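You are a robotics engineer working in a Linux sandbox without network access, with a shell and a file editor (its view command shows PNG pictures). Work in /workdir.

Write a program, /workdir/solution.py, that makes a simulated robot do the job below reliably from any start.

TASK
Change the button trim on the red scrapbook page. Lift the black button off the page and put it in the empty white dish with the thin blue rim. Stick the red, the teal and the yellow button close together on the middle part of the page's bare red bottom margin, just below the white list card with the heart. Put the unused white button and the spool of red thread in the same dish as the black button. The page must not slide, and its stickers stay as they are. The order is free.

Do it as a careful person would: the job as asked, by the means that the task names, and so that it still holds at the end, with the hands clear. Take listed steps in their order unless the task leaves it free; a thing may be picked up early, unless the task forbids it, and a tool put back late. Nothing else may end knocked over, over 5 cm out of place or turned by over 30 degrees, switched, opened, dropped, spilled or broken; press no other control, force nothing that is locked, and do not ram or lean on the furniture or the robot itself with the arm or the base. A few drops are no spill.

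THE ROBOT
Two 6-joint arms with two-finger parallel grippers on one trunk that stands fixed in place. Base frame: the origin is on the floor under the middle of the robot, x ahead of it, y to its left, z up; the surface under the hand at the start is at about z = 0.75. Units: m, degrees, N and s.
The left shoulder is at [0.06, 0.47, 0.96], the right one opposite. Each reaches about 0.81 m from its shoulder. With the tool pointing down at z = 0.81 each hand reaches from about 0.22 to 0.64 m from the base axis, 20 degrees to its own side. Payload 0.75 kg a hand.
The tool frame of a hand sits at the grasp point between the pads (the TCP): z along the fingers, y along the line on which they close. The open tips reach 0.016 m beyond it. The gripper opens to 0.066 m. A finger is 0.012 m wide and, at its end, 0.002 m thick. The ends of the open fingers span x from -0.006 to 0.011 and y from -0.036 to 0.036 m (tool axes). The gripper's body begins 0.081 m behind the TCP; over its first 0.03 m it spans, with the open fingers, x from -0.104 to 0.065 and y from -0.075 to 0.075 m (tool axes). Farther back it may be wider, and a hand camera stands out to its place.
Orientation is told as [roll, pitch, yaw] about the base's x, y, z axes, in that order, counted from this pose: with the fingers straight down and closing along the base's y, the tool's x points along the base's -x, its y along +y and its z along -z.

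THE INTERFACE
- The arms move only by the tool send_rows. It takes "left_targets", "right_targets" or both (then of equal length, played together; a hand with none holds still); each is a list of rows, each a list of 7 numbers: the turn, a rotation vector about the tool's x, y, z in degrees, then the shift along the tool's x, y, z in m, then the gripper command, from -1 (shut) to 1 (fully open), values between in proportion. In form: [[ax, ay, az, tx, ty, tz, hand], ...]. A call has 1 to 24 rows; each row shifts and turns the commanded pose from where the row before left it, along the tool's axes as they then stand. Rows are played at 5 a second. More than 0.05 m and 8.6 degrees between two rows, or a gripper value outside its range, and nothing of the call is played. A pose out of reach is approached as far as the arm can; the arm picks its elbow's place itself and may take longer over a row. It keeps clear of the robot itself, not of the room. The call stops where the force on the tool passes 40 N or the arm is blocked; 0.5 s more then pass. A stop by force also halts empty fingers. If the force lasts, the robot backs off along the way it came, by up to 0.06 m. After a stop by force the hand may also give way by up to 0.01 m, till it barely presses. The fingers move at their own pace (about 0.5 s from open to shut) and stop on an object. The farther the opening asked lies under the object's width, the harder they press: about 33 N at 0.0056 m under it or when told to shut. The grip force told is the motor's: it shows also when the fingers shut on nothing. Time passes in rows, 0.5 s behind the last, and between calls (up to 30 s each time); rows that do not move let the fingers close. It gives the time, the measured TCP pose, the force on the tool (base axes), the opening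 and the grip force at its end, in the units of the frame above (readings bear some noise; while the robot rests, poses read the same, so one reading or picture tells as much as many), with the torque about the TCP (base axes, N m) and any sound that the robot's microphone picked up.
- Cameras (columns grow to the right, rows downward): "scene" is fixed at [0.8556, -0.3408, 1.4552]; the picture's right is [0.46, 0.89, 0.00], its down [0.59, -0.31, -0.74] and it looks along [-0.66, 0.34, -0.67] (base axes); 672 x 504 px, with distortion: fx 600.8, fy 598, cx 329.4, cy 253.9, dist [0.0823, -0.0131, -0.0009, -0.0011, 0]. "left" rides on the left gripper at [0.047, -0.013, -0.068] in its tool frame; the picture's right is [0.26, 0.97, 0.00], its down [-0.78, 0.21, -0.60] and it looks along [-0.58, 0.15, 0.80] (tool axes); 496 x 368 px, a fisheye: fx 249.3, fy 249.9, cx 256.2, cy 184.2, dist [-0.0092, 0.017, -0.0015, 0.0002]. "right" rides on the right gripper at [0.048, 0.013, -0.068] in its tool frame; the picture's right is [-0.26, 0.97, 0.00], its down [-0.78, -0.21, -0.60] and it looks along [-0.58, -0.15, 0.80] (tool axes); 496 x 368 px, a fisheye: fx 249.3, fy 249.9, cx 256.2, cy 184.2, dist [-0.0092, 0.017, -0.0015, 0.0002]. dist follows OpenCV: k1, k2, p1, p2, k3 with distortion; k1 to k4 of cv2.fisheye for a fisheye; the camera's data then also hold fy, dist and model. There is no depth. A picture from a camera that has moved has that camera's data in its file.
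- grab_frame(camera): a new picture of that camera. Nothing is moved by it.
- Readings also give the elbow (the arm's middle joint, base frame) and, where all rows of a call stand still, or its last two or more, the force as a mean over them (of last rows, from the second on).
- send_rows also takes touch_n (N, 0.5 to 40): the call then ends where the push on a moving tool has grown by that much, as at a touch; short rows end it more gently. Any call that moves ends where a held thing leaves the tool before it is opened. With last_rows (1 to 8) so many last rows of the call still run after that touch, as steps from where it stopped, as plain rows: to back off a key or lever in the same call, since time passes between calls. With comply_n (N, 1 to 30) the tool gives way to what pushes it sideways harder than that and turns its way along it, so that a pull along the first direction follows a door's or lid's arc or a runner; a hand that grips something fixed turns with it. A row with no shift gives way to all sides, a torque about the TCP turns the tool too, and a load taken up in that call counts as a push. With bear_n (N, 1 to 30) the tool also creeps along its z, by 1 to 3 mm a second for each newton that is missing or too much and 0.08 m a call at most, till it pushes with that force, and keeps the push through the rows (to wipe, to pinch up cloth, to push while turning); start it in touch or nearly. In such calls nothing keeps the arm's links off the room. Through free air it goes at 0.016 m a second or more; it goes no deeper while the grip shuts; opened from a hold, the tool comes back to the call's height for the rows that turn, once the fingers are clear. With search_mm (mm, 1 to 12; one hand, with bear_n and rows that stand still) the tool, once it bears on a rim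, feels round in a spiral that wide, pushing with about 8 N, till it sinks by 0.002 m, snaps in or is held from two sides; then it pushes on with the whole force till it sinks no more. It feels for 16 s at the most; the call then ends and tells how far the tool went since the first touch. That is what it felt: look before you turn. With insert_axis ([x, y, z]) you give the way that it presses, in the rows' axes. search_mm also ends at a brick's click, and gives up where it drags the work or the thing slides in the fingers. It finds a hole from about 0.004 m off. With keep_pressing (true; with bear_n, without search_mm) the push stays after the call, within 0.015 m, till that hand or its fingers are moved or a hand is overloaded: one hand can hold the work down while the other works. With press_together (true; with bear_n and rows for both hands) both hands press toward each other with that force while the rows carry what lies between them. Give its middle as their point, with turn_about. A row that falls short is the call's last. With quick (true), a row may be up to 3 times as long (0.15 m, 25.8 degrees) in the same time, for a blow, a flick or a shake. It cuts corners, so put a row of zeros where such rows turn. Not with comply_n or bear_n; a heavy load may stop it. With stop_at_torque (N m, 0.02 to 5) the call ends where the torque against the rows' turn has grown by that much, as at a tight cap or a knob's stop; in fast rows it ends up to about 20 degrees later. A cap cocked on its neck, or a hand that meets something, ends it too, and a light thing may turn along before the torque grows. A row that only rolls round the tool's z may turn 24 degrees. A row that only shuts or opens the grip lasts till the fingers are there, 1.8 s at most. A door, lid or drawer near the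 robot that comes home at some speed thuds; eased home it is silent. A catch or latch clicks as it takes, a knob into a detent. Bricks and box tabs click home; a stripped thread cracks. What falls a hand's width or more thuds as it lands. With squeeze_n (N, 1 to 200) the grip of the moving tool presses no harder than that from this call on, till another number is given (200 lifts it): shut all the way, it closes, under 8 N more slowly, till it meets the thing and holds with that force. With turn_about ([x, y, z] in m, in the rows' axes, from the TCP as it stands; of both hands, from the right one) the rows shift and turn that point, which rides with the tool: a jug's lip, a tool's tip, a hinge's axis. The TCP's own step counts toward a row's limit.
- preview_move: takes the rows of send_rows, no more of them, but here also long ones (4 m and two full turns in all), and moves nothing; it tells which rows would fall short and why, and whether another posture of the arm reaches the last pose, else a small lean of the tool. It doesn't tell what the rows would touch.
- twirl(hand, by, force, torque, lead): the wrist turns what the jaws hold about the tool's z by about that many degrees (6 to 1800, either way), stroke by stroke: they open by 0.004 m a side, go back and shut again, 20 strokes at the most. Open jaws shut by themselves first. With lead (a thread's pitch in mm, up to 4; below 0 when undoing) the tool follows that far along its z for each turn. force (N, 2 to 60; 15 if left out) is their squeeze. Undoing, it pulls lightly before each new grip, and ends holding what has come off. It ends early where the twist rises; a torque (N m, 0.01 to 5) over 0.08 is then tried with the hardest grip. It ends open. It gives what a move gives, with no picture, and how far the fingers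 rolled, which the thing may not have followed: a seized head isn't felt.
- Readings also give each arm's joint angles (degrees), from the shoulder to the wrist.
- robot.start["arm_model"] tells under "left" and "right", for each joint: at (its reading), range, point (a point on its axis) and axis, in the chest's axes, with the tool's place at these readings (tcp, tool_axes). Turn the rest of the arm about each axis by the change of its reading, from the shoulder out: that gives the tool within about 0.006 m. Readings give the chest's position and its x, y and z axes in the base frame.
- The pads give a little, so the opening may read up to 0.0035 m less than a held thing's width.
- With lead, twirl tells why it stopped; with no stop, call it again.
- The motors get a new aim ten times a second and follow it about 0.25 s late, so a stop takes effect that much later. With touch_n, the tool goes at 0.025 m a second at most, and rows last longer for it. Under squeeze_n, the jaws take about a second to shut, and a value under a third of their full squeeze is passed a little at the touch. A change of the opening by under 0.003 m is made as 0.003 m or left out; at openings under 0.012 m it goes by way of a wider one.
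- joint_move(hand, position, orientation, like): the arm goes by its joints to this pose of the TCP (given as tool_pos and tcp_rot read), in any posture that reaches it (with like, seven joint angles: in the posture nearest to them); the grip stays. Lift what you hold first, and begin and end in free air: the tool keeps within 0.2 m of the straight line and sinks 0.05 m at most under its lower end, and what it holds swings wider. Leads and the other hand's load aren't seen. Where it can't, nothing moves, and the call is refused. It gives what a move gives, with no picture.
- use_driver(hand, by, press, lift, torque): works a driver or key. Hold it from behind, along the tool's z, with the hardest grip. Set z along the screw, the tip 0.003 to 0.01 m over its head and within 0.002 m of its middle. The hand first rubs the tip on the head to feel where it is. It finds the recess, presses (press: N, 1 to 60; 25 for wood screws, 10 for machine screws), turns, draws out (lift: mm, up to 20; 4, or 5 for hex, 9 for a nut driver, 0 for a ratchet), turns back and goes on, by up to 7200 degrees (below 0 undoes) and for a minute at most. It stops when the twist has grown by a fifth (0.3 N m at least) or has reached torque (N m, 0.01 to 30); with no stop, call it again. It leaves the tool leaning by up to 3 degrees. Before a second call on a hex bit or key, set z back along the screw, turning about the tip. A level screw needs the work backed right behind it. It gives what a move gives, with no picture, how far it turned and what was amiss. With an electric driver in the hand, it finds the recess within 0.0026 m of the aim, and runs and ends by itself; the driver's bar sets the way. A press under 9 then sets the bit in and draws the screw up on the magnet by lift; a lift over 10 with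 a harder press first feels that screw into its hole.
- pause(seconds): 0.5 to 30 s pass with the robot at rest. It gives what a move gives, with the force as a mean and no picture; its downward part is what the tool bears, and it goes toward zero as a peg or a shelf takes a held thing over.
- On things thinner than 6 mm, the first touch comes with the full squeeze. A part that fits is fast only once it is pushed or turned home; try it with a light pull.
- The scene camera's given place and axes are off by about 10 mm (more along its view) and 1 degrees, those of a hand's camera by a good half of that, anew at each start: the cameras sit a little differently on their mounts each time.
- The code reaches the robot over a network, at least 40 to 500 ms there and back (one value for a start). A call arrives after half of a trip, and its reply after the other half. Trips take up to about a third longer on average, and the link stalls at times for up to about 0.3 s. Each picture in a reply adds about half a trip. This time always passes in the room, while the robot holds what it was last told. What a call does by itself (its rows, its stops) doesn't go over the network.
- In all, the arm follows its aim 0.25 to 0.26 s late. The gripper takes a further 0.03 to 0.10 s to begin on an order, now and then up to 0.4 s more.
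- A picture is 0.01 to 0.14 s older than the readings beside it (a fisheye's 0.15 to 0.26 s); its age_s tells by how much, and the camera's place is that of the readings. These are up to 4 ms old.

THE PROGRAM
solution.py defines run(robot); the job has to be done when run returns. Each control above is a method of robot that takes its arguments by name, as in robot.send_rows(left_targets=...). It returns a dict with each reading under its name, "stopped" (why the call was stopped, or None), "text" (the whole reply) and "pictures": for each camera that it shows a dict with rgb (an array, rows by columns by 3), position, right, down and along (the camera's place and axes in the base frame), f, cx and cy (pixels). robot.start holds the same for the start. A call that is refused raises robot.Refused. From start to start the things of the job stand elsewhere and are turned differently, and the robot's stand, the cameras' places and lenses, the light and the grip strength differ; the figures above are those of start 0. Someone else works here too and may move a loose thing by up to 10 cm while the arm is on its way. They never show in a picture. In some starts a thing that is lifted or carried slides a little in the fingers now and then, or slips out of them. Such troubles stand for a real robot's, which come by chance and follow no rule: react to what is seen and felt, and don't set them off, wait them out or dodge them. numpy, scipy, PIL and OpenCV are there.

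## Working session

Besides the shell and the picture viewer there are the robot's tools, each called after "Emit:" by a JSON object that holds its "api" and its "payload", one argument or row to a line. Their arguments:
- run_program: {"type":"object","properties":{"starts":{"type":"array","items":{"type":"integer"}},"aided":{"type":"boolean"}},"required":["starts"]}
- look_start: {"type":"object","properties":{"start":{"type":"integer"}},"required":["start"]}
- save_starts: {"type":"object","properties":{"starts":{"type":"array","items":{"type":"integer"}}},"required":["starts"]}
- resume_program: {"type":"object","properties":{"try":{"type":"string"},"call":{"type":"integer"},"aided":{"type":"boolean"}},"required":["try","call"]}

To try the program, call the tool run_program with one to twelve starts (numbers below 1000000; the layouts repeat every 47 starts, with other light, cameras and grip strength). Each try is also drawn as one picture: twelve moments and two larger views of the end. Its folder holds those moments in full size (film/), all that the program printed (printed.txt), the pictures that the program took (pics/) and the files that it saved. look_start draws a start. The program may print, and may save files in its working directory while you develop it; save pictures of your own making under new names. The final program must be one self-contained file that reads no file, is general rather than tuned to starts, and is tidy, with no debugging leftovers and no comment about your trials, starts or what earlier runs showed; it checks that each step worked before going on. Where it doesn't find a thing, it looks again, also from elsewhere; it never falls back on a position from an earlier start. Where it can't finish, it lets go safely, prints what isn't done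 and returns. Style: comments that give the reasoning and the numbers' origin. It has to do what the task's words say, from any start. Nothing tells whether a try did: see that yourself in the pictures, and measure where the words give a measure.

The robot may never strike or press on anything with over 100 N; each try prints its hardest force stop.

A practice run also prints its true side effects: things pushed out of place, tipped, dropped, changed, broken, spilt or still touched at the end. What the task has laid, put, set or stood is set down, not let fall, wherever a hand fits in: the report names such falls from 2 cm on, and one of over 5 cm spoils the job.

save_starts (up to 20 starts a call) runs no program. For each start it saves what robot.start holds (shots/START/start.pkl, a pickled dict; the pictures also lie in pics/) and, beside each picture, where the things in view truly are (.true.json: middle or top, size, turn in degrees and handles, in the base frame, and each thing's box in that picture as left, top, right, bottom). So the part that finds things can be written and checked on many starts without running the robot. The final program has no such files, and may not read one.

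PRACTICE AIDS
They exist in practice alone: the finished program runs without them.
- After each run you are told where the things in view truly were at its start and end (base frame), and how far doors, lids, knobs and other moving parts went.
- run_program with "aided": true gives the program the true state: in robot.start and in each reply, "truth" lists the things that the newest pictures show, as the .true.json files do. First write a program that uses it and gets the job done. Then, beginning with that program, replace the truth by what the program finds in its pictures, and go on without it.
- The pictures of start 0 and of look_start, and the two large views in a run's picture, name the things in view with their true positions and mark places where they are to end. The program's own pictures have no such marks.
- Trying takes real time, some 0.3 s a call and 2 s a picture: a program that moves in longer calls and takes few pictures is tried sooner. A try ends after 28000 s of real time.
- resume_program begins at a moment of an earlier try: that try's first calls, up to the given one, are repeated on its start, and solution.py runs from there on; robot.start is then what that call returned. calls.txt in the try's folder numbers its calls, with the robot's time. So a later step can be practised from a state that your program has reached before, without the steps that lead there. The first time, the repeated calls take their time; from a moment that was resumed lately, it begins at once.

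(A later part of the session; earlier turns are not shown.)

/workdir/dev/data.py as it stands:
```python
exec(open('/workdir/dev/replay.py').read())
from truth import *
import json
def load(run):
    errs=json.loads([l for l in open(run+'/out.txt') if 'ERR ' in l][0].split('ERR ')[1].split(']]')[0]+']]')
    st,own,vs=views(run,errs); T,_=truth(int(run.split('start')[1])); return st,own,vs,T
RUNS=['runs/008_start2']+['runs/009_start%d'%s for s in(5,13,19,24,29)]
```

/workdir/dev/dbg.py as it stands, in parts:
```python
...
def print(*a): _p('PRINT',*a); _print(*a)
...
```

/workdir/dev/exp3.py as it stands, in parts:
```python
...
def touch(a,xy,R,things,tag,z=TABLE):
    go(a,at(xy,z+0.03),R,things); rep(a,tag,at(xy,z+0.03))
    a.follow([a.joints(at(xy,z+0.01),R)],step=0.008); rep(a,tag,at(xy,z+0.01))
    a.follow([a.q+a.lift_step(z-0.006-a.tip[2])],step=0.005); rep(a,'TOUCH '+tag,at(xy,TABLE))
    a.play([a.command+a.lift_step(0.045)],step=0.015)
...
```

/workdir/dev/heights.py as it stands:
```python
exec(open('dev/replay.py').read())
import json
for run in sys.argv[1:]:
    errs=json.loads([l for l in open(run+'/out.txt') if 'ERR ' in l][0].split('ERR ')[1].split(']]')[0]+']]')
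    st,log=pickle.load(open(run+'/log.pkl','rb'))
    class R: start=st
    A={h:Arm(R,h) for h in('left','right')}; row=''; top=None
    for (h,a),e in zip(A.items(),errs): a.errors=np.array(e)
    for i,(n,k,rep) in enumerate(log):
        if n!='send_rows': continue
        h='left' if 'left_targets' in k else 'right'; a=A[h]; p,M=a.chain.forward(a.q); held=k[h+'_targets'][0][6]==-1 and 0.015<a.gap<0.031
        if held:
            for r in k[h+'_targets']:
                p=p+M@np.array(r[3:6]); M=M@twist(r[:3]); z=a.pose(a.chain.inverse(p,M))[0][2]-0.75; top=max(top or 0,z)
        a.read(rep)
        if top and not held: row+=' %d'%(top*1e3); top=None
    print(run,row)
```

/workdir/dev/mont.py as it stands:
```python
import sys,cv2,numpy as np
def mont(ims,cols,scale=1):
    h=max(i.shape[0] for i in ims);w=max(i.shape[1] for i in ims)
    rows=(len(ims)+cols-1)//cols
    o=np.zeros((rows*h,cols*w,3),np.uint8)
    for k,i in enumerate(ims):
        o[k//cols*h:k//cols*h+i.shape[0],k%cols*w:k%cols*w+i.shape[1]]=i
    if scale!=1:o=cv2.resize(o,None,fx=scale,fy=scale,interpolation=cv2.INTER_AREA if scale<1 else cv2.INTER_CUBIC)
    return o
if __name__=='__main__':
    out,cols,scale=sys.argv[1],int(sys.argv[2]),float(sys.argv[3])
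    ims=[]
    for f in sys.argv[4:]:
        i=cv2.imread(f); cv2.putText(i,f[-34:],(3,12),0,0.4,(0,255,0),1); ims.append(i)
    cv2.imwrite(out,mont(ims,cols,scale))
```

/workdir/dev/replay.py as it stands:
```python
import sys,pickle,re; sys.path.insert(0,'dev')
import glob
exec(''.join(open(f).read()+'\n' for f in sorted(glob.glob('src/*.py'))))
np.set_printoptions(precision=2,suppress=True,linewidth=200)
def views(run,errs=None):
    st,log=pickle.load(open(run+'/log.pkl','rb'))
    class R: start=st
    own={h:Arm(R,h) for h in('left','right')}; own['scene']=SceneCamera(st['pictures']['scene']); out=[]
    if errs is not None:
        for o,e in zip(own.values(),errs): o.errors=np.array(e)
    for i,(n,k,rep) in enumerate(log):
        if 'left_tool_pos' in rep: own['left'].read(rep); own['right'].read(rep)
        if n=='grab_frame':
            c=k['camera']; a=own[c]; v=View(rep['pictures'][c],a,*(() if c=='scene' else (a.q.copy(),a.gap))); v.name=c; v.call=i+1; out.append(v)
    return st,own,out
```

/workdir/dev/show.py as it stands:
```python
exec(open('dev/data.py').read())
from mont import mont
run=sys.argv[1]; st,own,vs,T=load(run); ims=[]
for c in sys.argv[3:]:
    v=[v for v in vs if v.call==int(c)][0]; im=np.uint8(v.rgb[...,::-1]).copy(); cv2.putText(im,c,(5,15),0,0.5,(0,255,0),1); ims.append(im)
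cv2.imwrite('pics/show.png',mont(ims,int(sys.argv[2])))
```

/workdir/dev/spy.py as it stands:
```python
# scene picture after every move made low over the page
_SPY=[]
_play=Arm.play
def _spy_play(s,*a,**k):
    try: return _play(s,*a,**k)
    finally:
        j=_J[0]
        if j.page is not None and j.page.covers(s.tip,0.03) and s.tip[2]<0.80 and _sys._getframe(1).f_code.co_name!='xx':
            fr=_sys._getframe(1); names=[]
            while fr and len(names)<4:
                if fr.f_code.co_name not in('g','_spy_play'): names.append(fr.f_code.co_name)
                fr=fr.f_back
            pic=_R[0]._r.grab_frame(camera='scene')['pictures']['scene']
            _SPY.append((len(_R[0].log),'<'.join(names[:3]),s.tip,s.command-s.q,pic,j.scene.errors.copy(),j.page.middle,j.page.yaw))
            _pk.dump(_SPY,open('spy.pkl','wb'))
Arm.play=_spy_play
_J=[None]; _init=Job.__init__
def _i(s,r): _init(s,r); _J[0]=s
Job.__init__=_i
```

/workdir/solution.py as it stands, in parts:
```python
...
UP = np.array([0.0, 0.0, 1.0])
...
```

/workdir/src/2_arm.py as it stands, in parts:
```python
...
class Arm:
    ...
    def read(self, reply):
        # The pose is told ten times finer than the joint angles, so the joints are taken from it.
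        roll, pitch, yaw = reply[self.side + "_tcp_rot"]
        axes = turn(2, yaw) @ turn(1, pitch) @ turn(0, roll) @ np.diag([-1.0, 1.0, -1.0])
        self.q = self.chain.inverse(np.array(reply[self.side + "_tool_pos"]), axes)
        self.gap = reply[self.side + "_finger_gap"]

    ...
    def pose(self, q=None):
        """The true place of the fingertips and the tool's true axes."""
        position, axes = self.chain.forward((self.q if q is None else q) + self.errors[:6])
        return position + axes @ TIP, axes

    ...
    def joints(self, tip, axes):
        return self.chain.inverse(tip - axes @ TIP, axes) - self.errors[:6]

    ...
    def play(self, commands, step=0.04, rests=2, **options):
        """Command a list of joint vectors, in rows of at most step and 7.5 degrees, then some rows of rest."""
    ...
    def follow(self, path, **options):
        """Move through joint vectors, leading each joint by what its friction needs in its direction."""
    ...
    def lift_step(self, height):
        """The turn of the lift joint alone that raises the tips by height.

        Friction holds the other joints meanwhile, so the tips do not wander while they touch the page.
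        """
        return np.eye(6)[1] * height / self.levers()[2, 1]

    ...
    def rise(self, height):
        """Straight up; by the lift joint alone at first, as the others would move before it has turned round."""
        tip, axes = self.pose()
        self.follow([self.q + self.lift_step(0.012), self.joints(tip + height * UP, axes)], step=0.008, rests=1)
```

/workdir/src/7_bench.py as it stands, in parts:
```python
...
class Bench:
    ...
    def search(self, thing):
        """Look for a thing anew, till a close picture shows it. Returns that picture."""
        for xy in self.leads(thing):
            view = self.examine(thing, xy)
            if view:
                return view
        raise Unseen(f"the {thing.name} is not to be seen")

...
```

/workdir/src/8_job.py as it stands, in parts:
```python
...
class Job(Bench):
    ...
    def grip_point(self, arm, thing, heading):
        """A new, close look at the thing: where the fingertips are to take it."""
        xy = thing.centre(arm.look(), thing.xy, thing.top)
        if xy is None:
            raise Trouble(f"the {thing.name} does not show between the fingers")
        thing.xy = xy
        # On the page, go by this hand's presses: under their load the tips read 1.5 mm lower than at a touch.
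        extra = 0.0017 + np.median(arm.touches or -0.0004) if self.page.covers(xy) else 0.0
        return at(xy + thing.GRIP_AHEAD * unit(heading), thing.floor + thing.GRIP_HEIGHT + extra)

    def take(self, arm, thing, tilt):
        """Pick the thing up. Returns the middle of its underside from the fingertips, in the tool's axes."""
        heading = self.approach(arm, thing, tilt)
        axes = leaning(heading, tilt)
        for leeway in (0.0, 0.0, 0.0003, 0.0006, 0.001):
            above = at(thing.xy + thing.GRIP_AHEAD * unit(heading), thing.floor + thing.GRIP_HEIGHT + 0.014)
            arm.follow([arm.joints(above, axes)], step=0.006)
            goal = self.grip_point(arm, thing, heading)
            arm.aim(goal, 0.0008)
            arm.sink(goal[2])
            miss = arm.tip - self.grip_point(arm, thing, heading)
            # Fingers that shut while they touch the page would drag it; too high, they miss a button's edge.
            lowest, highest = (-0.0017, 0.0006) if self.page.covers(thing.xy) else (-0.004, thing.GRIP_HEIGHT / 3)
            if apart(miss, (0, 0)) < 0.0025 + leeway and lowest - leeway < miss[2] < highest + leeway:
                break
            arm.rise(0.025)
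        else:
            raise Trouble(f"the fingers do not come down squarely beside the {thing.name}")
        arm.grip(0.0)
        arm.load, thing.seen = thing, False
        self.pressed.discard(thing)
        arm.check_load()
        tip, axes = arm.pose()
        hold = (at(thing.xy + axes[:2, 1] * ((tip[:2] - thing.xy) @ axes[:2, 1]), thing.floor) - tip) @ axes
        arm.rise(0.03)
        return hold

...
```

Emit:
{"api": "run_program", "payload": {
  "starts": [29,7,9,11,12,14]
}}

```text
start 29: the program ran to its end; ended at 544 s after 306 calls; force stops 0; side effects: none; picture: runs/022_start29/film.png
truly, at the start (base frame, m): self-adhesive button middle [0.521, 0.075, 0.754], turned -70.0 degrees; bead dish middle [0.233, 0.068, 0.762], turned 174.0 degrees; self-adhesive button middle [0.266, 0.214, 0.753], turned -48.0 degrees; page bottom margin top [0.468, 0.055, 0.75], turned -95.0 degrees; self-adhesive button middle [0.344, 0.241, 0.753], turned 86.0 degrees; self-adhesive button middle [0.372, -0.084, 0.753], turned -162.0 degrees; self-adhesive button middle [0.352, -0.196, 0.753], turned 160.0 degrees; thread spool middle [0.199, -0.044, 0.771], turned 58.0 degrees; card strip middle [0.48, -0.565, 0.75], turned -93.0 degrees; film strip paper middle [0.493, 0.34, 0.75], its own corners [[0.466, 0.348, 0.75], [0.477, 0.316, 0.75], [0.52, 0.331, 0.75], [0.51, 0.364, 0.75]], 100% lying open; paper camera middle [0.493, 0.362, 0.752], its own corners [[0.475, 0.384, 0.752], [0.464, 0.358, 0.752], [0.511, 0.34, 0.752], [0.522, 0.365, 0.753]], 100% lying open; punch lever middle [0.575, -0.67, 0.808], turned to -14.0 degrees (shut -14.0, open 0.0); black paper offcut middle [0.466, 0.386, 0.75], its own corners [[0.425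, 0.393, 0.75], [0.458, 0.351, 0.75], [0.504, 0.375, 0.75], [0.476, 0.427, 0.75]], 100% lying open; paper pennant middle [0.496, 0.367, 0.752], its own corners [[0.483, 0.367, 0.752], [0.483, 0.365, 0.752], [0.513, 0.355, 0.753], [0.504, 0.381, 0.752]], 100% lying open; paper label middle [0.469, 0.408, 0.752], its own corners [[0.469, 0.422, 0.752], [0.464, 0.395, 0.752], [0.469, 0.393, 0.752], [0.474, 0.421, 0.752]], 100% lying open; paper word strip middle [0.46, 0.414, 0.751], its own corners [[0.458, 0.428, 0.751], [0.457, 0.4, 0.751], [0.462, 0.399, 0.751], [0.463, 0.428, 0.751]], 100% lying open
truly, at the end (base frame, m): self-adhesive button middle [0.249, 0.085, 0.76], turned -178.0 degrees; bead dish middle [0.233, 0.068, 0.762], turned 174.0 degrees; self-adhesive button middle [0.474, 0.085, 0.753], turned -42.0 degrees; page bottom margin top [0.468, 0.055, 0.75], turned -95.0 degrees; self-adhesive button middle [0.466, 0.026, 0.753], turned 93.0 degrees; self-adhesive button middle [0.469, 0.056, 0.753], turned -159.0 degrees; self-adhesive button middle [0.248, 0.056, 0.761], turned -172.0 degrees; thread spool middle [0.221, 0.076, 0.779], turned 12.0 degrees; paper word strip middle [0.46, 0.414, 0.751], its own corners [[0.458, 0.428, 0.751], [0.457, 0.4, 0.751], [0.462, 0.399, 0.751], [0.463, 0.428, 0.751]], 100% lying open; paper label middle [0.469, 0.408, 0.752], its own corners [[0.469, 0.422, 0.752], [0.464, 0.395, 0.752], [0.469, 0.393, 0.752], [0.474, 0.421, 0.752]], 100% lying open; black paper offcut middle [0.466, 0.386, 0.75], its own corners [[0.425, 0.393, 0.75], [0.458, 0.351, 0.75], [0.504, 0.375, 0.75], [0.476, 0.427, 0.75]], 100% lying open; white tape roll middle [0.494, 0.418, 0.757], turned -90.0 degrees; starry paper card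 middle [0.488, 0.426, 0.751], its own corners [[0.467, 0.461, 0.751], [0.462, 0.386, 0.751], [0.51, 0.391, 0.752], [0.512, 0.466, 0.752]], 100% lying open; seat ticket middle [0.492, 0.411, 0.752], its own corners [[0.48, 0.433, 0.752], [0.485, 0.386, 0.752], [0.502, 0.389, 0.752], [0.501, 0.436, 0.752]], 100% lying open; paper ticket middle [0.495, 0.419, 0.752], its own corners [[0.476, 0.427, 0.752], [0.495, 0.397, 0.752], [0.514, 0.41, 0.753], [0.494, 0.44, 0.752]], 100% lying open; paper camera middle [0.493, 0.362, 0.752], its own corners [[0.475, 0.384, 0.752], [0.464, 0.358, 0.752], [0.511, 0.34, 0.752], [0.522, 0.365, 0.753]], 100% lying open
truly, parts that move: punch lever turns from -14 (shut) to 0 (open) degrees: -14 at the start, -14 to -14 on the way, -14 at the end
the white button is not where it seemed to be
The job is done.

start 7: the program ran to its end; ended at 528 s after 280 calls; force stops 0; side effects: none; picture: runs/022_start7/film.png
truly, at the start (base frame, m): self-adhesive button middle [0.571, 0.025, 0.754], turned -70.0 degrees; bead dish middle [0.262, -0.016, 0.762], turned -36.0 degrees; self-adhesive button middle [0.275, 0.16, 0.753], turned -20.0 degrees; page bottom margin top [0.518, 0.005, 0.75], turned -95.0 degrees; self-adhesive button middle [0.409, 0.097, 0.753], turned -86.0 degrees; self-adhesive button middle [0.409, -0.115, 0.753], turned 60.0 degrees; self-adhesive button middle [0.367, -0.329, 0.753], turned 90.0 degrees; thread spool middle [0.291, -0.236, 0.771], turned 5.0 degrees; film strip paper middle [0.543, 0.29, 0.75], its own corners [[0.516, 0.298, 0.75], [0.527, 0.266, 0.75], [0.57, 0.281, 0.75], [0.56, 0.314, 0.75]], 100% lying open; paper camera middle [0.543, 0.312, 0.752],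 its own corners [[0.525, 0.334, 0.752], [0.514, 0.308, 0.752], [0.561, 0.29, 0.752], [0.572, 0.315, 0.753]], 100% lying open; black paper offcut middle [0.516, 0.336, 0.75], its own corners [[0.475, 0.343, 0.75], [0.508, 0.301, 0.75], [0.554, 0.325, 0.75], [0.526, 0.377, 0.75]], 100% lying open; paper pennant middle [0.546, 0.317, 0.752], its own corners [[0.533, 0.317, 0.752], [0.533, 0.315, 0.752], [0.563, 0.305, 0.753], [0.554, 0.331, 0.752]], 100% lying open; small paper flag middle [0.524, 0.343, 0.752], its own corners [[0.52, 0.341, 0.752], [0.52, 0.339, 0.752], [0.528, 0.336, 0.752], [0.527, 0.357, 0.752]], 100% lying open; paper label middle [0.519, 0.358, 0.752], its own corners [[0.519, 0.372, 0.752], [0.514, 0.345, 0.752], [0.519, 0.343, 0.752], [0.524, 0.371, 0.752]], 100% lying open; paper word strip middle [0.51, 0.364, 0.751], its own corners [[0.508, 0.378, 0.751], [0.507, 0.35, 0.751], [0.512, 0.349, 0.751], [0.513, 0.378, 0.751]], 100% lying open; paper film frame middle [0.582, 0.306, 0.753], its own corners [[0.567, 0.312, 0.752], [0.571, 0.294, 0.752], [0.596, 0.301, 0.753], [0.592, 0.319, 0.753]], 100% lying open
truly, at the end (base frame, m): self-adhesive button middle [0.28, 0.0, 0.761], turned -177.0 degrees; bead dish middle [0.262, -0.016, 0.762], turned -36.0 degrees; self-adhesive button middle [0.521, 0.039, 0.753], turned 12.0 degrees; page bottom margin top [0.517, 0.007, 0.75], turned -96.0 degrees; self-adhesive button middle [0.516, -0.021, 0.753], turned -85.0 degrees; self-adhesive button middle [0.517, 0.008, 0.753], turned 28.0 degrees; self-adhesive button middle [0.276, -0.029, 0.761], turned 125.0 degrees; thread spool middle [0.246, -0.006, 0.779], turned 15.0 degrees; paper word strip middle [0.51, 0.364, 0.751], its own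 corners [[0.508, 0.378, 0.751], [0.507, 0.35, 0.751], [0.512, 0.349, 0.751], [0.513, 0.378, 0.751]], 100% lying open; paper label middle [0.519, 0.358, 0.752], its own corners [[0.519, 0.372, 0.752], [0.514, 0.345, 0.752], [0.519, 0.343, 0.752], [0.524, 0.371, 0.752]], 100% lying open; black paper offcut middle [0.516, 0.336, 0.75], its own corners [[0.475, 0.343, 0.75], [0.508, 0.301, 0.75], [0.554, 0.325, 0.75], [0.526, 0.377, 0.75]], 100% lying open; small paper flag middle [0.524, 0.343, 0.752], its own corners [[0.52, 0.341, 0.752], [0.52, 0.339, 0.752], [0.528, 0.336, 0.752], [0.527, 0.357, 0.752]], 100% lying open; starry paper card middle [0.538, 0.376, 0.751], its own corners [[0.517, 0.411, 0.751], [0.512, 0.336, 0.751], [0.56, 0.341, 0.752], [0.562, 0.416, 0.752]], 100% lying open; white tape roll middle [0.544, 0.368, 0.757], turned -90.0 degrees; seat ticket middle [0.542, 0.361, 0.752], its own corners [[0.53, 0.383, 0.752], [0.535, 0.336, 0.752], [0.552, 0.339, 0.752], [0.551, 0.386, 0.752]], 100% lying open; paper ticket middle [0.545, 0.369, 0.752], its own corners [[0.526, 0.377, 0.752], [0.545, 0.347, 0.752], [0.564, 0.36, 0.753], [0.544, 0.39, 0.752]], 100% lying open
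the white button is not where it seemed to be
The job is done.

start 9: the program ran to its end; ended at 423 s after 307 calls; force stops 0; side effects: none; picture: runs/022_start9/film.png
truly, at the start (base frame, m): self-adhesive button middle [0.571, 0.125, 0.754], turned -70.0 degrees; bead dish middle [0.287, 0.122, 0.762], turned 94.0 degrees; self-adhesive button middle [0.309, 0.236, 0.753], turned -10.0 degrees; page bottom margin top [0.518, 0.105, 0.75], turned -95.0 degrees; self-adhesive button middle [0.357, 0.318, 0.753], turned -23.0 degrees; self-adhesive button middle [0.391, -0.15, 0.753], turned 11.0 degrees; self-adhesive button middle [0.398, -0.234, 0.753], turned 77.0 degrees; thread spool middle [0.258, -0.006, 0.771], turned -72.0 degrees; film strip paper middle [0.543, 0.39, 0.75], its own corners [[0.516, 0.398, 0.75], [0.527, 0.366, 0.75], [0.57, 0.381, 0.75], [0.56, 0.414, 0.75]], 100% lying open; black paper offcut middle [0.516, 0.436, 0.75], its own corners [[0.475, 0.443, 0.75], [0.508, 0.401, 0.75], [0.554, 0.425, 0.75], [0.526, 0.477, 0.75]], 100% lying open; paper camera middle [0.543, 0.412, 0.752], its own corners [[0.525, 0.434, 0.752], [0.514, 0.408, 0.752], [0.561, 0.39, 0.752], [0.572, 0.415, 0.753]], 100% lying open; small paper flag middle [0.524, 0.443, 0.752], its own corners [[0.52, 0.441, 0.752], [0.52, 0.439, 0.752], [0.528, 0.436, 0.752], [0.527, 0.457, 0.752]], 100% lying open; paper pennant middle [0.546, 0.417, 0.752], its own corners [[0.533, 0.417, 0.752], [0.533, 0.415, 0.752], [0.563, 0.405, 0.753], [0.554, 0.431, 0.752]], 100% lying open; paper label middle [0.519, 0.458, 0.752], its own corners [[0.519, 0.472, 0.752], [0.514, 0.445, 0.752], [0.519, 0.443, 0.752], [0.524, 0.471, 0.752]], 100%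 lying open; paper word strip middle [0.51, 0.464, 0.751], its own corners [[0.508, 0.478, 0.751], [0.507, 0.45, 0.751], [0.512, 0.449, 0.751], [0.513, 0.478, 0.751]], 100% lying open; white tape roll middle [0.544, 0.468, 0.757], turned -90.0 degrees
truly, at the end (base frame, m): self-adhesive button middle [0.305, 0.136, 0.76], turned 173.0 degrees; bead dish middle [0.287, 0.122, 0.762], turned 94.0 degrees; self-adhesive button middle [0.524, 0.136, 0.753], turned 10.0 degrees; page bottom margin top [0.518, 0.104, 0.75], turned -95.0 degrees; self-adhesive button middle [0.516, 0.078, 0.753], turned -15.0 degrees; self-adhesive button middle [0.519, 0.106, 0.753], turned 25.0 degrees; self-adhesive button middle [0.3, 0.107, 0.761], turned 110.0 degrees; thread spool middle [0.272, 0.13, 0.779], turned -72.0 degrees; paper word strip middle [0.51, 0.464, 0.751], its own corners [[0.508, 0.478, 0.751], [0.507, 0.45, 0.751], [0.512, 0.449, 0.751], [0.513, 0.478, 0.751]], 100% lying open; black paper offcut middle [0.516, 0.436, 0.75], its own corners [[0.475, 0.443, 0.75], [0.508, 0.401, 0.75], [0.554, 0.425, 0.75], [0.526, 0.477, 0.75]], 100% lying open; paper label middle [0.519, 0.458, 0.752], its own corners [[0.519, 0.472, 0.752], [0.514, 0.445, 0.752], [0.519, 0.443, 0.752], [0.524, 0.471, 0.752]], 100% lying open; small paper flag middle [0.524, 0.443, 0.752], its own corners [[0.52, 0.441, 0.752], [0.52, 0.439, 0.752], [0.528, 0.436, 0.752], [0.527, 0.457, 0.752]], 100% lying open; paper camera middle [0.543, 0.412, 0.752], its own corners [[0.525, 0.434, 0.752], [0.514, 0.408, 0.752], [0.561, 0.39, 0.752], [0.572, 0.415, 0.753]], 100% lying open; white tape roll middle [0.544, 0.468, 0.757], turned -90.0 degrees; starry paper card middle [0.538, 0.476, 0.751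], its own corners [[0.517, 0.511, 0.751], [0.512, 0.436, 0.751], [0.56, 0.441, 0.752], [0.562, 0.516, 0.752]], 100% lying open; paper clock face middle [0.545, 0.416, 0.751], its own corners [[0.531, 0.43, 0.751], [0.531, 0.401, 0.751], [0.56, 0.402, 0.752], [0.56, 0.431, 0.752]], 100% lying open
the white button has been moved
The job is done.

start 11: the program ran to its end; ended at 414 s after 282 calls; force stops 0; side effects: none; picture: runs/022_start11/film.png
truly, at the start (base frame, m): self-adhesive button middle [0.521, 0.075, 0.754], turned -70.0 degrees; bead dish middle [0.241, 0.037, 0.762], turned -171.0 degrees; self-adhesive button middle [0.277, 0.155, 0.753], turned 78.0 degrees; page bottom margin top [0.468, 0.054, 0.75], turned -95.0 degrees; self-adhesive button middle [0.333, 0.255, 0.753], turned 94.0 degrees; self-adhesive button middle [0.36, -0.047, 0.753], turned -69.0 degrees; self-adhesive button middle [0.373, -0.125, 0.753], turned 91.0 degrees; thread spool middle [0.318, -0.183, 0.771], turned 149.0 degrees; film strip paper middle [0.493, 0.34, 0.75], its own corners [[0.466, 0.348, 0.75], [0.477, 0.316, 0.75], [0.52, 0.331, 0.75], [0.51, 0.363, 0.75]], 100% lying open; paper camera middle [0.493, 0.362, 0.752], its own corners [[0.475, 0.384, 0.752], [0.464, 0.358, 0.752], [0.511, 0.339, 0.752], [0.522, 0.365, 0.753]], 100% lying open; black paper offcut middle [0.466, 0.386, 0.75], its own corners [[0.425, 0.392, 0.75], [0.458, 0.351, 0.75], [0.504, 0.375, 0.75], [0.476, 0.427, 0.75]], 100% lying open; paper label middle [0.469, 0.408, 0.752], its own corners [[0.469, 0.422, 0.752], [0.464, 0.395, 0.752], [0.469, 0.393, 0.752], [0.474, 0.421, 0.752]], 100% lying open; round paper tag middle [0.527, 0.379, 0.753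], its own corners [[0.508, 0.398, 0.752], [0.507, 0.358, 0.753], [0.547, 0.36, 0.754], [0.547, 0.401, 0.753]], 100% lying open; brown tape roll middle [0.587, 0.286, 0.753], turned -90.0 degrees; short piece of twine middle [0.541, 0.087, 0.753]; white tape roll middle [0.495, 0.418, 0.757], turned -90.0 degrees
truly, at the end (base frame, m): self-adhesive button middle [0.26, 0.051, 0.76], turned 179.0 degrees; bead dish middle [0.241, 0.037, 0.762], turned -171.0 degrees; self-adhesive button middle [0.47, 0.089, 0.753], turned 107.0 degrees; page bottom margin top [0.468, 0.055, 0.75], turned -95.0 degrees; self-adhesive button middle [0.466, 0.027, 0.753], turned 105.0 degrees; self-adhesive button middle [0.469, 0.057, 0.753], turned -54.0 degrees; self-adhesive button middle [0.256, 0.025, 0.761], turned 115.0 degrees; thread spool middle [0.23, 0.048, 0.779], turned 173.0 degrees; paper label middle [0.469, 0.408, 0.752], its own corners [[0.469, 0.422, 0.752], [0.464, 0.395, 0.752], [0.469, 0.393, 0.752], [0.474, 0.421, 0.752]], 100% lying open; black paper offcut middle [0.466, 0.386, 0.75], its own corners [[0.425, 0.392, 0.75], [0.458, 0.351, 0.75], [0.504, 0.375, 0.75], [0.476, 0.427, 0.75]], 100% lying open; white tape roll middle [0.495, 0.418, 0.757], turned -90.0 degrees; starry paper card middle [0.488, 0.426, 0.751], its own corners [[0.467, 0.461, 0.751], [0.463, 0.386, 0.751], [0.51, 0.391, 0.752], [0.512, 0.466, 0.752]], 100% lying open; seat ticket middle [0.492, 0.411, 0.752], its own corners [[0.48, 0.433, 0.752], [0.486, 0.386, 0.752], [0.502, 0.389, 0.752], [0.501, 0.436, 0.752]], 100% lying open; paper ticket middle [0.495, 0.419, 0.752], its own corners [[0.476, 0.427, 0.752], [0.496, 0.397, 0.752], [0.514, 0.41, 0.753], [0.494, 0.44, 0.752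]], 100% lying open; paper camera middle [0.493, 0.362, 0.752], its own corners [[0.475, 0.384, 0.752], [0.464, 0.358, 0.752], [0.511, 0.339, 0.752], [0.522, 0.365, 0.753]], 100% lying open; paper clock face middle [0.495, 0.366, 0.751], its own corners [[0.481, 0.379, 0.751], [0.481, 0.351, 0.751], [0.51, 0.352, 0.752], [0.51, 0.381, 0.752]], 100% lying open
truly, parts that move: punch lever turns from -14 (shut) to 0 (open) degrees: -14 at the start, -14 to -14 on the way, -14 at the end; punch ram slides from -1 (shut) to 14 (open) mm: 12.2 at the start, 12.2 to 12.2 on the way, 12.2 at the end
The job is done.

start 12: the program ran to its end; ended at 591 s after 414 calls; force stops 0; side effects: none; picture: runs/022_start12/film.png
truly, at the start (base frame, m): self-adhesive button middle [0.571, 0.025, 0.754], turned -70.0 degrees; bead dish middle [0.335, 0.103, 0.762], turned -157.0 degrees; self-adhesive button middle [0.222, 0.147, 0.753], turned -46.0 degrees; page bottom margin top [0.518, 0.004, 0.75], turned -95.0 degrees; self-adhesive button middle [0.407, 0.211, 0.753], turned -14.0 degrees; self-adhesive button middle [0.394, -0.174, 0.753], turned 67.0 degrees; self-adhesive button middle [0.324, -0.244, 0.753], turned 33.0 degrees; thread spool middle [0.368, -0.112, 0.771], turned -138.0 degrees; film strip paper middle [0.543, 0.29, 0.75], its own corners [[0.516, 0.298, 0.75], [0.527, 0.266, 0.75], [0.57, 0.281, 0.75], [0.56, 0.313, 0.75]], 100% lying open; black paper offcut middle [0.516, 0.336, 0.75], its own corners [[0.475, 0.342, 0.75], [0.508, 0.301, 0.75], [0.554, 0.325, 0.75], [0.526, 0.377, 0.75]], 100% lying open; paper camera middle [0.543, 0.312, 0.752], its own corners [[0.525, 0.334, 0.752], [0.514, 0.308, 0.752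], [0.561, 0.289, 0.752], [0.572, 0.315, 0.753]], 100% lying open; short piece of twine middle [0.591, 0.037, 0.753]; heart sticker middle [0.603, 0.0, 0.752], turned -90.0 degrees; white tape roll middle [0.545, 0.368, 0.757], turned -90.0 degrees; round paper tag middle [0.577, 0.329, 0.753], its own corners [[0.558, 0.348, 0.752], [0.557, 0.308, 0.753], [0.597, 0.31, 0.754], [0.597, 0.351, 0.753]], 100% lying open; brown tape roll middle [0.637, 0.236, 0.753], turned -90.0 degrees
truly, at the end (base frame, m): self-adhesive button middle [0.352, 0.119, 0.761], turned -180.0 degrees; bead dish middle [0.335, 0.103, 0.762], turned -157.0 degrees; self-adhesive button middle [0.519, 0.035, 0.753], turned 5.0 degrees; page bottom margin top [0.516, 0.004, 0.75], turned -95.0 degrees; self-adhesive button middle [0.516, -0.024, 0.753], turned 42.0 degrees; self-adhesive button middle [0.519, 0.005, 0.753], turned 36.0 degrees; self-adhesive button middle [0.347, 0.088, 0.761], turned 26.0 degrees; thread spool middle [0.319, 0.111, 0.779], turned -126.0 degrees; card strip middle [0.53, -0.615, 0.75], turned -93.0 degrees
the teal button is not held: the fingers are 0 mm apart
the black button is not held: the fingers are 0 mm apart
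The job is done.

start 14: the program ran to its end; ended at 471 s after 313 calls; force stops 0; side effects: none; picture: runs/022_start14/film.png
truly, at the start (base frame, m): self-adhesive button middle [0.571, 0.125, 0.754], turned -70.0 degrees; bead dish middle [0.375, 0.151, 0.762], turned -24.0 degrees; self-adhesive button middle [0.244, 0.151, 0.753], turned 133.0 degrees; page bottom margin top [0.518, 0.104, 0.75], turned -95.0 degrees; self-adhesive button middle [0.404, 0.277, 0.753], turned 110.0 degrees; self-adhesive button middle [0.361, -0.047, 0.753], turned -5.0 degrees; self-adhesive button middle [0.427, -0.207, 0.753], turned -88.0 degrees; thread spool middle [0.258, 0.014, 0.771], turned 103.0 degrees; film strip paper middle [0.543, 0.39, 0.75], its own corners [[0.516, 0.398, 0.75], [0.527, 0.366, 0.75], [0.57, 0.381, 0.75], [0.56, 0.413, 0.75]], 100% lying open; black paper offcut middle [0.516, 0.436, 0.75], its own corners [[0.475, 0.442, 0.75], [0.508, 0.401, 0.75], [0.554, 0.425, 0.75], [0.526, 0.477, 0.75]], 100% lying open; paper camera middle [0.543, 0.412, 0.752], its own corners [[0.525, 0.434, 0.752], [0.514, 0.408, 0.752], [0.561, 0.389, 0.752], [0.572, 0.415, 0.753]], 100% lying open; small paper flag middle [0.524, 0.443, 0.752], its own corners [[0.52, 0.44, 0.752], [0.52, 0.439, 0.752], [0.528, 0.436, 0.752], [0.527, 0.457, 0.752]], 100% lying open; paper pennant middle [0.546, 0.417, 0.752], its own corners [[0.533, 0.417, 0.752], [0.533, 0.415, 0.752], [0.564, 0.405, 0.753], [0.554, 0.431, 0.752]], 100% lying open; paper word strip middle [0.51, 0.464, 0.751], its own corners [[0.508, 0.478, 0.751], [0.507, 0.45, 0.751], [0.512, 0.449, 0.751], [0.513, 0.478, 0.751]], 100% lying open; paper label middle [0.519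, 0.458, 0.752], its own corners [[0.519, 0.472, 0.752], [0.514, 0.445, 0.752], [0.519, 0.443, 0.752], [0.524, 0.471, 0.752]], 100% lying open; seat ticket middle [0.542, 0.461, 0.752], its own corners [[0.53, 0.483, 0.752], [0.536, 0.436, 0.752], [0.552, 0.439, 0.752], [0.551, 0.486, 0.752]], 100% lying open
truly, at the end (base frame, m): self-adhesive button middle [0.396, 0.163, 0.76], turned 174.0 degrees; bead dish middle [0.38, 0.147, 0.762], turned -23.0 degrees; self-adhesive button middle [0.523, 0.136, 0.753], turned 155.0 degrees; page bottom margin top [0.519, 0.103, 0.75], turned -95.0 degrees; self-adhesive button middle [0.521, 0.076, 0.753], turned 119.0 degrees; self-adhesive button middle [0.521, 0.106, 0.753], turned 17.0 degrees; self-adhesive button middle [0.393, 0.132, 0.761], turned -102.0 degrees; thread spool middle [0.371, 0.153, 0.779], turned 120.0 degrees; paper word strip middle [0.51, 0.464, 0.751], its own corners [[0.508, 0.478, 0.751], [0.507, 0.45, 0.751], [0.512, 0.449, 0.751], [0.513, 0.478, 0.751]], 100% lying open; black paper offcut middle [0.516, 0.436, 0.75], its own corners [[0.475, 0.442, 0.75], [0.508, 0.401, 0.75], [0.554, 0.425, 0.75], [0.526, 0.477, 0.75]], 100% lying open; paper label middle [0.519, 0.458, 0.752], its own corners [[0.519, 0.472, 0.752], [0.514, 0.445, 0.752], [0.519, 0.443, 0.752], [0.524, 0.471, 0.752]], 100% lying open; small paper flag middle [0.524, 0.443, 0.752], its own corners [[0.52, 0.44, 0.752], [0.52, 0.439, 0.752], [0.528, 0.436, 0.752], [0.527, 0.457, 0.752]], 100% lying open; paper camera middle [0.543, 0.412, 0.752], its own corners [[0.525, 0.434, 0.752], [0.514, 0.408, 0.752], [0.561, 0.389, 0.752], [0.572, 0.415, 0.753]], 100% lying open; white tape roll middle [0.545, 0.468, 0.757],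 turned -90.0 degrees; starry paper card middle [0.538, 0.476, 0.751], its own corners [[0.517, 0.511, 0.751], [0.513, 0.436, 0.751], [0.56, 0.441, 0.752], [0.562, 0.516, 0.752]], 100% lying open; seat ticket middle [0.542, 0.461, 0.752], its own corners [[0.53, 0.483, 0.752], [0.536, 0.436, 0.752], [0.552, 0.439, 0.752], [0.551, 0.486, 0.752]], 100% lying open
The job is done.
```

```bash
cd /workdir; tail -8 dev/slide.py; for s in 7 12 14 11 9; do echo == $s; python3 dev/slide.py runs/022_start$s | tail -12 | cut -c1-170; done; python3 dev/heights.py runs/022_*; grep -E "locate dish|PUT|PLAN" runs/022_start14/out.txt | cut -c1-110 | tail -22
```

```text
    return r,len(P)
F=[flat(s[4]) for s in S]; tot=np.zeros(3)
for i in range(1,len(S)):
    r=shift(F[i-1],F[i])
    if r is None: print(S[i][0],S[i][1],'none'); continue
    tot+=r[0]
    if len(sys.argv)>2 or np.linalg.norm(r[0][:2])>0.15: print('%4d %-22s tip d%s z%.1f lag %s page d%s n%d total %s'%(S[i][0],S[i][1],((S[i][2]-S[i-1][2])*1e3).round(1),S[i][2][2]*1e3,S[i][3][:3],r[0],r[1],tot))
print('total',tot)
== 7
  59 follow<rise<stick      tip d[-4.6  6.1  7.7] z762.7 lag [0.15 2.03 0.08] page d[-0.6   1.44 -0.19] n317 total [-0.57  1.39 -0.19]
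  91 press<stick<deliver    tip d[-1.9  0.5 -9.8] z754.7 lag [-0.07 -1.7   0.13] page d[ 0.18 -0.27  0.01] n338 total [-0.29  1.24 -0.2 ]
 144 follow<rise<take       tip d[-3.   2.9 11.4] z766.2 lag [ 0.04  2.   -0.27] page d[-0.19  0.64 -0.05] n271 total [-0.36  1.99 -0.25]
total [-0.36  1.99 -0.25]
== 12
 108 press<stick<deliver    tip d[-0.1 -0.4 -6.4] z755.4 lag [-0.19 -1.64 -0.15] page d[ 0.53 -0.65  0.01] n400 total [ 0.45 -0.61  0.01]
 109 follow<rise<stick      tip d[-1.8  1.2 25.6] z781.0 lag [-0.01  1.94 -0.37] page d[ 0.2  -0.3   0.01] n400 total [ 0.65 -0.91  0.02]
 150 sink<put<move          tip d[-0.   0.1 -0. ] z756.5 lag [-0.29  0.38  0.48] page d[-0.15  0.13 -0.  ] n400 total [ 0.48 -0.74  0.01]
 151 grip<put<move          tip d[-0.4 -0.2 -0. ] z756.5 lag [-0.3   0.36  0.44] page d[-0.17 -0.16  0.04] n393 total [ 0.3  -0.9   0.05]
 161 follow<rise<stick      tip d[-4.2 -3.4  9.6] z765.4 lag [0.08 3.06 1.69] page d[-0.47 -0.38  0.08] n400 total [-0.17 -1.26  0.13]
 180 grip<take<move         tip d[ 0.2 -1.6  2.3] z758.0 lag [-0.15  0.63  1.09] page d[ 0.37  1.76 -0.22] n391 total [ 0.19  0.51 -0.09]
 181 follow<rise<let_go     tip d[-3.5  4.4 26.5] z784.6 lag [-0.19  2.54  0.23] page d[-1.23 -0.3   0.16] n367 total [-1.04  0.2   0.07]
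 210 follow<rise<take       tip d[ 0.8 -2.1 28.3] z781.4 lag [-0.21  2.64  0.94] page d[-0.22  0.08  0.01] n380 total [-1.3   0.29  0.08]
 233 grip<take<move         tip d[ 0.8 -0.5  0.9] z754.5 lag [-0.39  0.92  1.68] page d[-0.15 -0.24  0.02] n382 total [-1.46  0.05  0.1 ]
total [-1.47  0.05  0.11]
== 14
  60 press<stick<deliver    tip d[ -0.5   0.3 -11. ] z755.2 lag [-0.19 -1.58  0.15] page d[ 0.67 -0.58  0.02] n400 total [ 0.68 -0.57  0.02]
  61 follow<rise<stick      tip d[-0.2  0.7 26.6] z781.8 lag [0.03 2.47 0.67] page d[ 0.43 -0.28  0.  ] n400 total [ 1.11 -0.85  0.02]
  90 press<stick<deliver    tip d[ -1.7   0.8 -11.8] z754.9 lag [-0.01 -1.61 -0.17] page d[ 0.26 -0.24 -0.  ] n400 total [ 1.36 -1.09  0.02]
total [ 1.47 -1.21  0.03]
== 11
 145 grip<take<move         tip d[ 0.  -0.1  0.1] z755.3 lag [-0.16  0.85  0.98] page d[ 0.11  0.7  -0.09] n400 total [ 0.22  0.55 -0.07]
total [ 0.22  0.55 -0.07]
== 9
total [ 0.18 -0.19  0.  ]
runs/022_start11  48 39 39 53 39 56
runs/022_start12  39 39 43 42 56 39 61
runs/022_start14  45 40 42 52 39 57
runs/022_start29  50 39 39 53 39 106
runs/022_start7  42 40 41 47 39 54
runs/022_start9  39 44 39 40 48 39 67
 120   246   locate dish [448.  36.] 0.06 n1
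 127   261 PLAN black button left tilt 32 relay None
 132   280   locate dish [192. -26.] 0.00 n1
 170   354   locate dish [374. 156.] 0.95 n1
 170   354   locate dish [375. 155.] 0.89 n1
 172   356   locate dish [374. 156.] 0.91 n1
 180   369   locate dish [375. 155.] 0.95 n1
 180   369 PUT black button at [392.5 170.8] uv [ -64.3 -261.4] dish [17.5 15.8]
 180   369 PLAN white button right tilt 35 relay None
 194   396   locate dish [376. 154.] 0.86 n1
 194   396   locate dish [375. 155.] 0.88 n1
 196   399   locate dish [374. 154.] 0.87 n1
 204   410   locate dish [379. 153.] 0.88 n1
 204   410 PUT white button at [392.1 137.7] uv [ -31.3 -259.3] dish [ 13.1 -15.3]
 204   410 PLAN spool left tilt 32 relay None
 208   423   locate dish [286.  68.] 0.18 n1
 220   441   locate dish [380. 154.] 0.85 n1
 220   441   locate dish [379. 153.] 0.77 n1
 222   444   locate dish [378. 152.] 0.95 n1
 232   460   locate dish [379. 151.] 0.95 n1
 232   460 PUT spool at [371.1 157.4] uv [ -49.3 -281.8] dish [-7.9  6.4]
 234   463   locate dish [380. 150.] 0.95 n1
```

```bash
cd /workdir && grep -E -B9 -A2 "PRINT the (teal|black)" runs/022_start12/out.txt | cut -c1-130; grep -E "press" runs/022_start12/out.txt; awk '$1>=181 && $1<=236' runs/022_start12/out.txt | grep -E "PLAN|aim|sink|grip|centre" | cut -c1-110; python3 dev/show.py runs/022_start12 3 179 209 232
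```

```text
 113   214   locate dish [336. 104.] 0.95 n1
 113   214   locate teal button [407. 211.] 0.95 n1
 113   214   centre teal button d[ 0.9 -0.1] 0.84
 115   216   centre teal button d[-0.5  0.1] 0.80
 119   222   aim miss 0.7 h 15.0 q [-24.  51. 104. -60.  31. -69.]
 122   227   sink 0.4 tip [408.5 211.4 752.9]
 123   227   centre teal button d[ 0.1 -0.3] 0.76
 124   228   grip 0.0 -> 21.8 tip [408.7 211.1 752.9]
 125   231    STOP stopped in row 7 (left hand): the held thing left the tool; the commanded pose is now the measured one
 125   231 PRINT the teal button is not held: the fingers are 0 mm apart
 128   236   locate teal button [413.  210.6] 0.95 n1
 128   236   centre teal button d[1.1 0.5] 0.82
--
 163   299 STUCK teal button at [516.9 -26.3] uv [  15.5 -129.5]
 163   299 PLAN black button left tilt 35 relay None
 169   324   locate black button [571.  23.] 0.95 n1
 169   324   centre black button d[-0.3 -0.1] 0.61
 171   326   centre black button d[ 0.1 -0.1] 0.50
 175   332   aim miss 0.3 h 7.9 q [-46.  16.  35.  26.  45. 130.]
 178   336   sink -0.0 tip [569.8  23.5 755.7]
 179   336   centre black button d[0.3 0.1] 0.44
 180   339   grip 0.0 -> 0.0 tip [570.   21.9 758. ]
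 180   339 PRINT the black button is not held: the fingers are 0 mm apart
 186   359   locate black button [570.5  24.4] 0.92 n1
 186   359   centre black button d[-0.3  0.5] 0.54
  62   135   press dz 0.3 tip [521.    3.4 756.1]
 108   206   press dz -0.4 tip [520.3  33.  755.4]
 160   295   press dz -0.0 tip [517.2 -26.8 755.8]
 186   359   centre black button d[-0.3  0.5] 0.54
 186   359 PLAN black button left tilt 35 relay None
 191   378   centre black button d[-0.3 -1.1] 0.56
 193   380   centre black button d[0.3 0.1] 0.48
 194   382   aim miss 0.4 h 13.2 q [-46.  17.  37.  27.  44. 130.]
 198   389   sink -1.9 tip [571.2  24.3 753.8]
 199   389   centre black button d[-0.3 -0.1] 0.47
 202   394   centre black button d[ 0.1 -0.3] 0.48
 203   395   aim miss 0.2 h 7.0 q [-46.  17.  38.  27.  43. 130.]
 208   403   sink -2.7 tip [570.2  25.1 753.1]
 209   403   centre black button d[-0.1  0.3] 0.52
 212   408   centre black button d[-0.1  0.3] 0.57
 215   413   aim miss 0.5 h 20.5 q [-47.  17.  36.  27.  45. 130.]
 219   424   sink 0.9 tip [569.6  25.1 756.6]
 220   424   centre black button d[-0.5  0.3] 0.47
 223   429   centre black button d[ 0.3 -0.5] 0.46
 228   436   aim miss 0.8 h 4.7 q [-46.  17.  38.  27.  42. 130.]
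 231   440   sink -2.2 tip [569.6  23.9 753.5]
 232   440   centre black button d[-0.1 -0.1] 0.46
 233   442   grip 0.0 -> 21.8 tip [570.5  23.3 754.5]
```

View /workdir/pics/show.png

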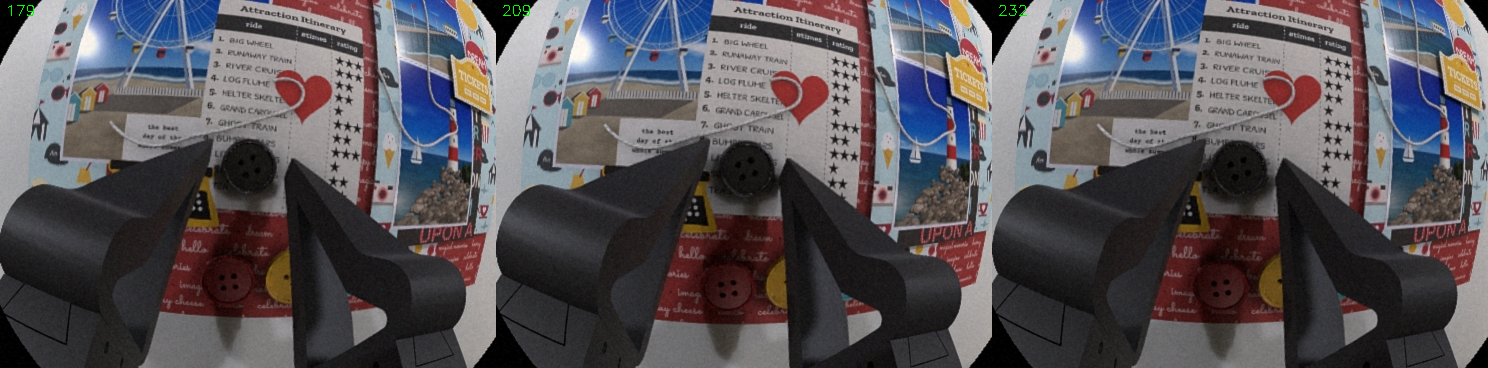

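```bash
cd /workdir && cat > dev/black.py <<'EOF'
import re,sys,subprocess,os,numpy as np
for run in sys.argv[1:]:
    L=open(run+'/out.txt').read().split('\n'); arm=None; pr={'left':[],'right':[]}; cur=None; ev=[]
    for l in L:
        m=re.search(r'PLAN (\w+).* (left|right)',l)
        if m: cur,arm=m.groups()
        m=re.search(r'aim miss.*q \[ *(-?\d+)\. +(-?\d+)\. +(-?\d+)',l)
        if m: q=[int(x) for x in m.groups()]
        m=re.search(r'press dz (\S+)',l)
        if m: pr['left' if q[0]<0 else 'right'].append(float(m.group(1)))
        m=re.search(r'sink \S+ tip \[ *(\S+) +(\S+) +(\S+?) *\]',l)
        if m: z=float(m.group(3))
        m=re.search(r'^ *(\d+).*grip 0.0 -> (\S+) tip \[ *(\S+) +(\S+) +(\S+?) *\]',l)
        if m and cur=='black' and float(m.group(3))>480: ev.append((int(m.group(1)),arm,q[2],z,float(m.group(5)),float(m.group(2))))
    sl=run+'/slide.txt'
    if not os.path.exists(sl) and os.path.exists(run+'/spy.pkl'): open(sl,'w').write(subprocess.run(['python3','dev/slide.py',run],capture_output=True,text=True).stdout)
    S={int(l.split()[0]):np.hypot(*map(float,re.search(r'page d\[(.*?)\]',l).group(1).split()[:2])) for l in (open(sl) if os.path.exists(sl) else []) if 'page d' in l}
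    for c,a,el,z,z2,gap in ev:
        p=np.median(pr[a]) if pr[a] else np.nan
        print('%-12s %5s el%d z-card %.1f press %.1f rel %.1f up %.1f gap %.0f slide grip %.1f rise %.1f'%(run[5:],a,el,z-751.6,p,z-751.6-p,z2-z,gap,S.get(c,0),S.get(c+1,0)))
EOF
(python3 dev/black.py runs/013_* runs/014_start{0,3,4,5} > /tmp/a.txt & python3 dev/black.py runs/014_start{8,9,19,29} runs/022_* > /tmp/b.txt; wait; cat /tmp/a.txt /tmp/b.txt | sort -k9 -n)
```

```text
014_start9    left el61 z-card 1.9 press 0.2 rel 1.7 up 0.6 gap 22 slide grip 0.0 rise 0.0
014_start0    left el39 z-card 1.9 press 0.1 rel 1.8 up -0.8 gap 22 slide grip 0.0 rise 0.0
022_start12   left el38 z-card 1.9 press -0.1 rel 1.9 up 1.0 gap 22 slide grip 0.3 rise 0.0
014_start29   left el62 z-card 2.5 press 0.3 rel 2.2 up 0.2 gap 22 slide grip 0.0 rise 0.0
014_start3    left el38 z-card 2.7 press 0.5 rel 2.2 up 0.0 gap 22 slide grip 0.0 rise 0.0
014_start5    left el34 z-card 2.3 press -0.6 rel 2.9 up -0.8 gap 22 slide grip 0.0 rise 0.0
013_start13   left el51 z-card 2.5 press -0.6 rel 3.1 up 0.5 gap 22 slide grip 0.0 rise 0.0
022_start7    left el41 z-card 2.2 press -1.0 rel 3.1 up 1.0 gap 22 slide grip 0.0 rise 0.7
014_start19  right el54 z-card 2.0 press -1.5 rel 3.5 up 0.0 gap 22 slide grip 0.0 rise 0.0
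014_start4    left el35 z-card 3.3 press -0.2 rel 3.5 up 0.1 gap 22 slide grip 0.0 rise 0.0
013_start1    left el53 z-card 2.8 press -0.8 rel 3.6 up -0.3 gap 22 slide grip 0.0 rise 0.0
014_start8    left el62 z-card 3.2 press -0.4 rel 3.6 up 0.1 gap 22 slide grip 0.0 rise 0.0
022_start29   left el64 z-card 3.3 press -0.3 rel 3.6 up 0.4 gap 22 slide grip 0.0 rise 0.0
013_start2    left el57 z-card 3.5 press -0.3 rel 3.8 up -0.5 gap 22 slide grip 0.0 rise 0.0
022_start9    left el61 z-card 4.0 press 0.1 rel 3.9 up -0.1 gap 22 slide grip 0.0 rise 0.0
022_start14   left el62 z-card 3.5 press -0.6 rel 4.1 up 0.1 gap 22 slide grip 0.0 rise 0.0
022_start11   left el65 z-card 3.6 press -0.6 rel 4.2 up 0.1 gap 22 slide grip 0.7 rise 0.0
022_start12   left el35 z-card 4.1 press -0.1 rel 4.2 up 2.3 gap 0 slide grip 1.8 rise 1.3
```

```bash
cd /workdir && python3 - <<'EOF'
def sub(f,a,b):
    s=open(f).read(); assert s.count(a)==1,(f,a,s.count(a)); open(f,'w').write(s.replace(a,b))
f='src/2_arm.py'
sub(f,'''        """Straight up; by the lift joint alone at first, as the others would move before it has turned round."""
        tip, axes = self.pose()
        self.follow([self.q + self.lift_step(0.012), self.joints(tip + height * UP, axes)], step=0.008, rests=1)
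''','''        """Straight up; by the lift joint alone till the tips are clear, as the others would drag them along."""
        tip, axes = self.pose()
        self.follow([self.q + self.lift_step(0.01)], step=0.008, rests=1)
        for _ in range(4):
            if self.tip[2] < tip[2] + 0.004:
                self.play([self.command + self.lift_step(0.007)], step=0.008, rests=1)
        self.follow([self.joints(tip + height * UP, axes)], step=0.008, rests=0)
''')
f='src/8_job.py'
sub(f,'''        # On the page, go by this hand's presses: under their load the tips read 1.5 mm lower than at a touch.
        extra = 0.0017 + np.median''','''        # On the page, go by this hand's presses: under their load the tips read about 1 mm too low.
        extra = 0.0011 + np.median''')
sub(f,'(-0.0017, 0.0006) if','(-0.0012, 0.0004) if')
EOF
cat src/*.py dev/dbg.py dev/spy.py > solution.py
```

```text
(no output)
```

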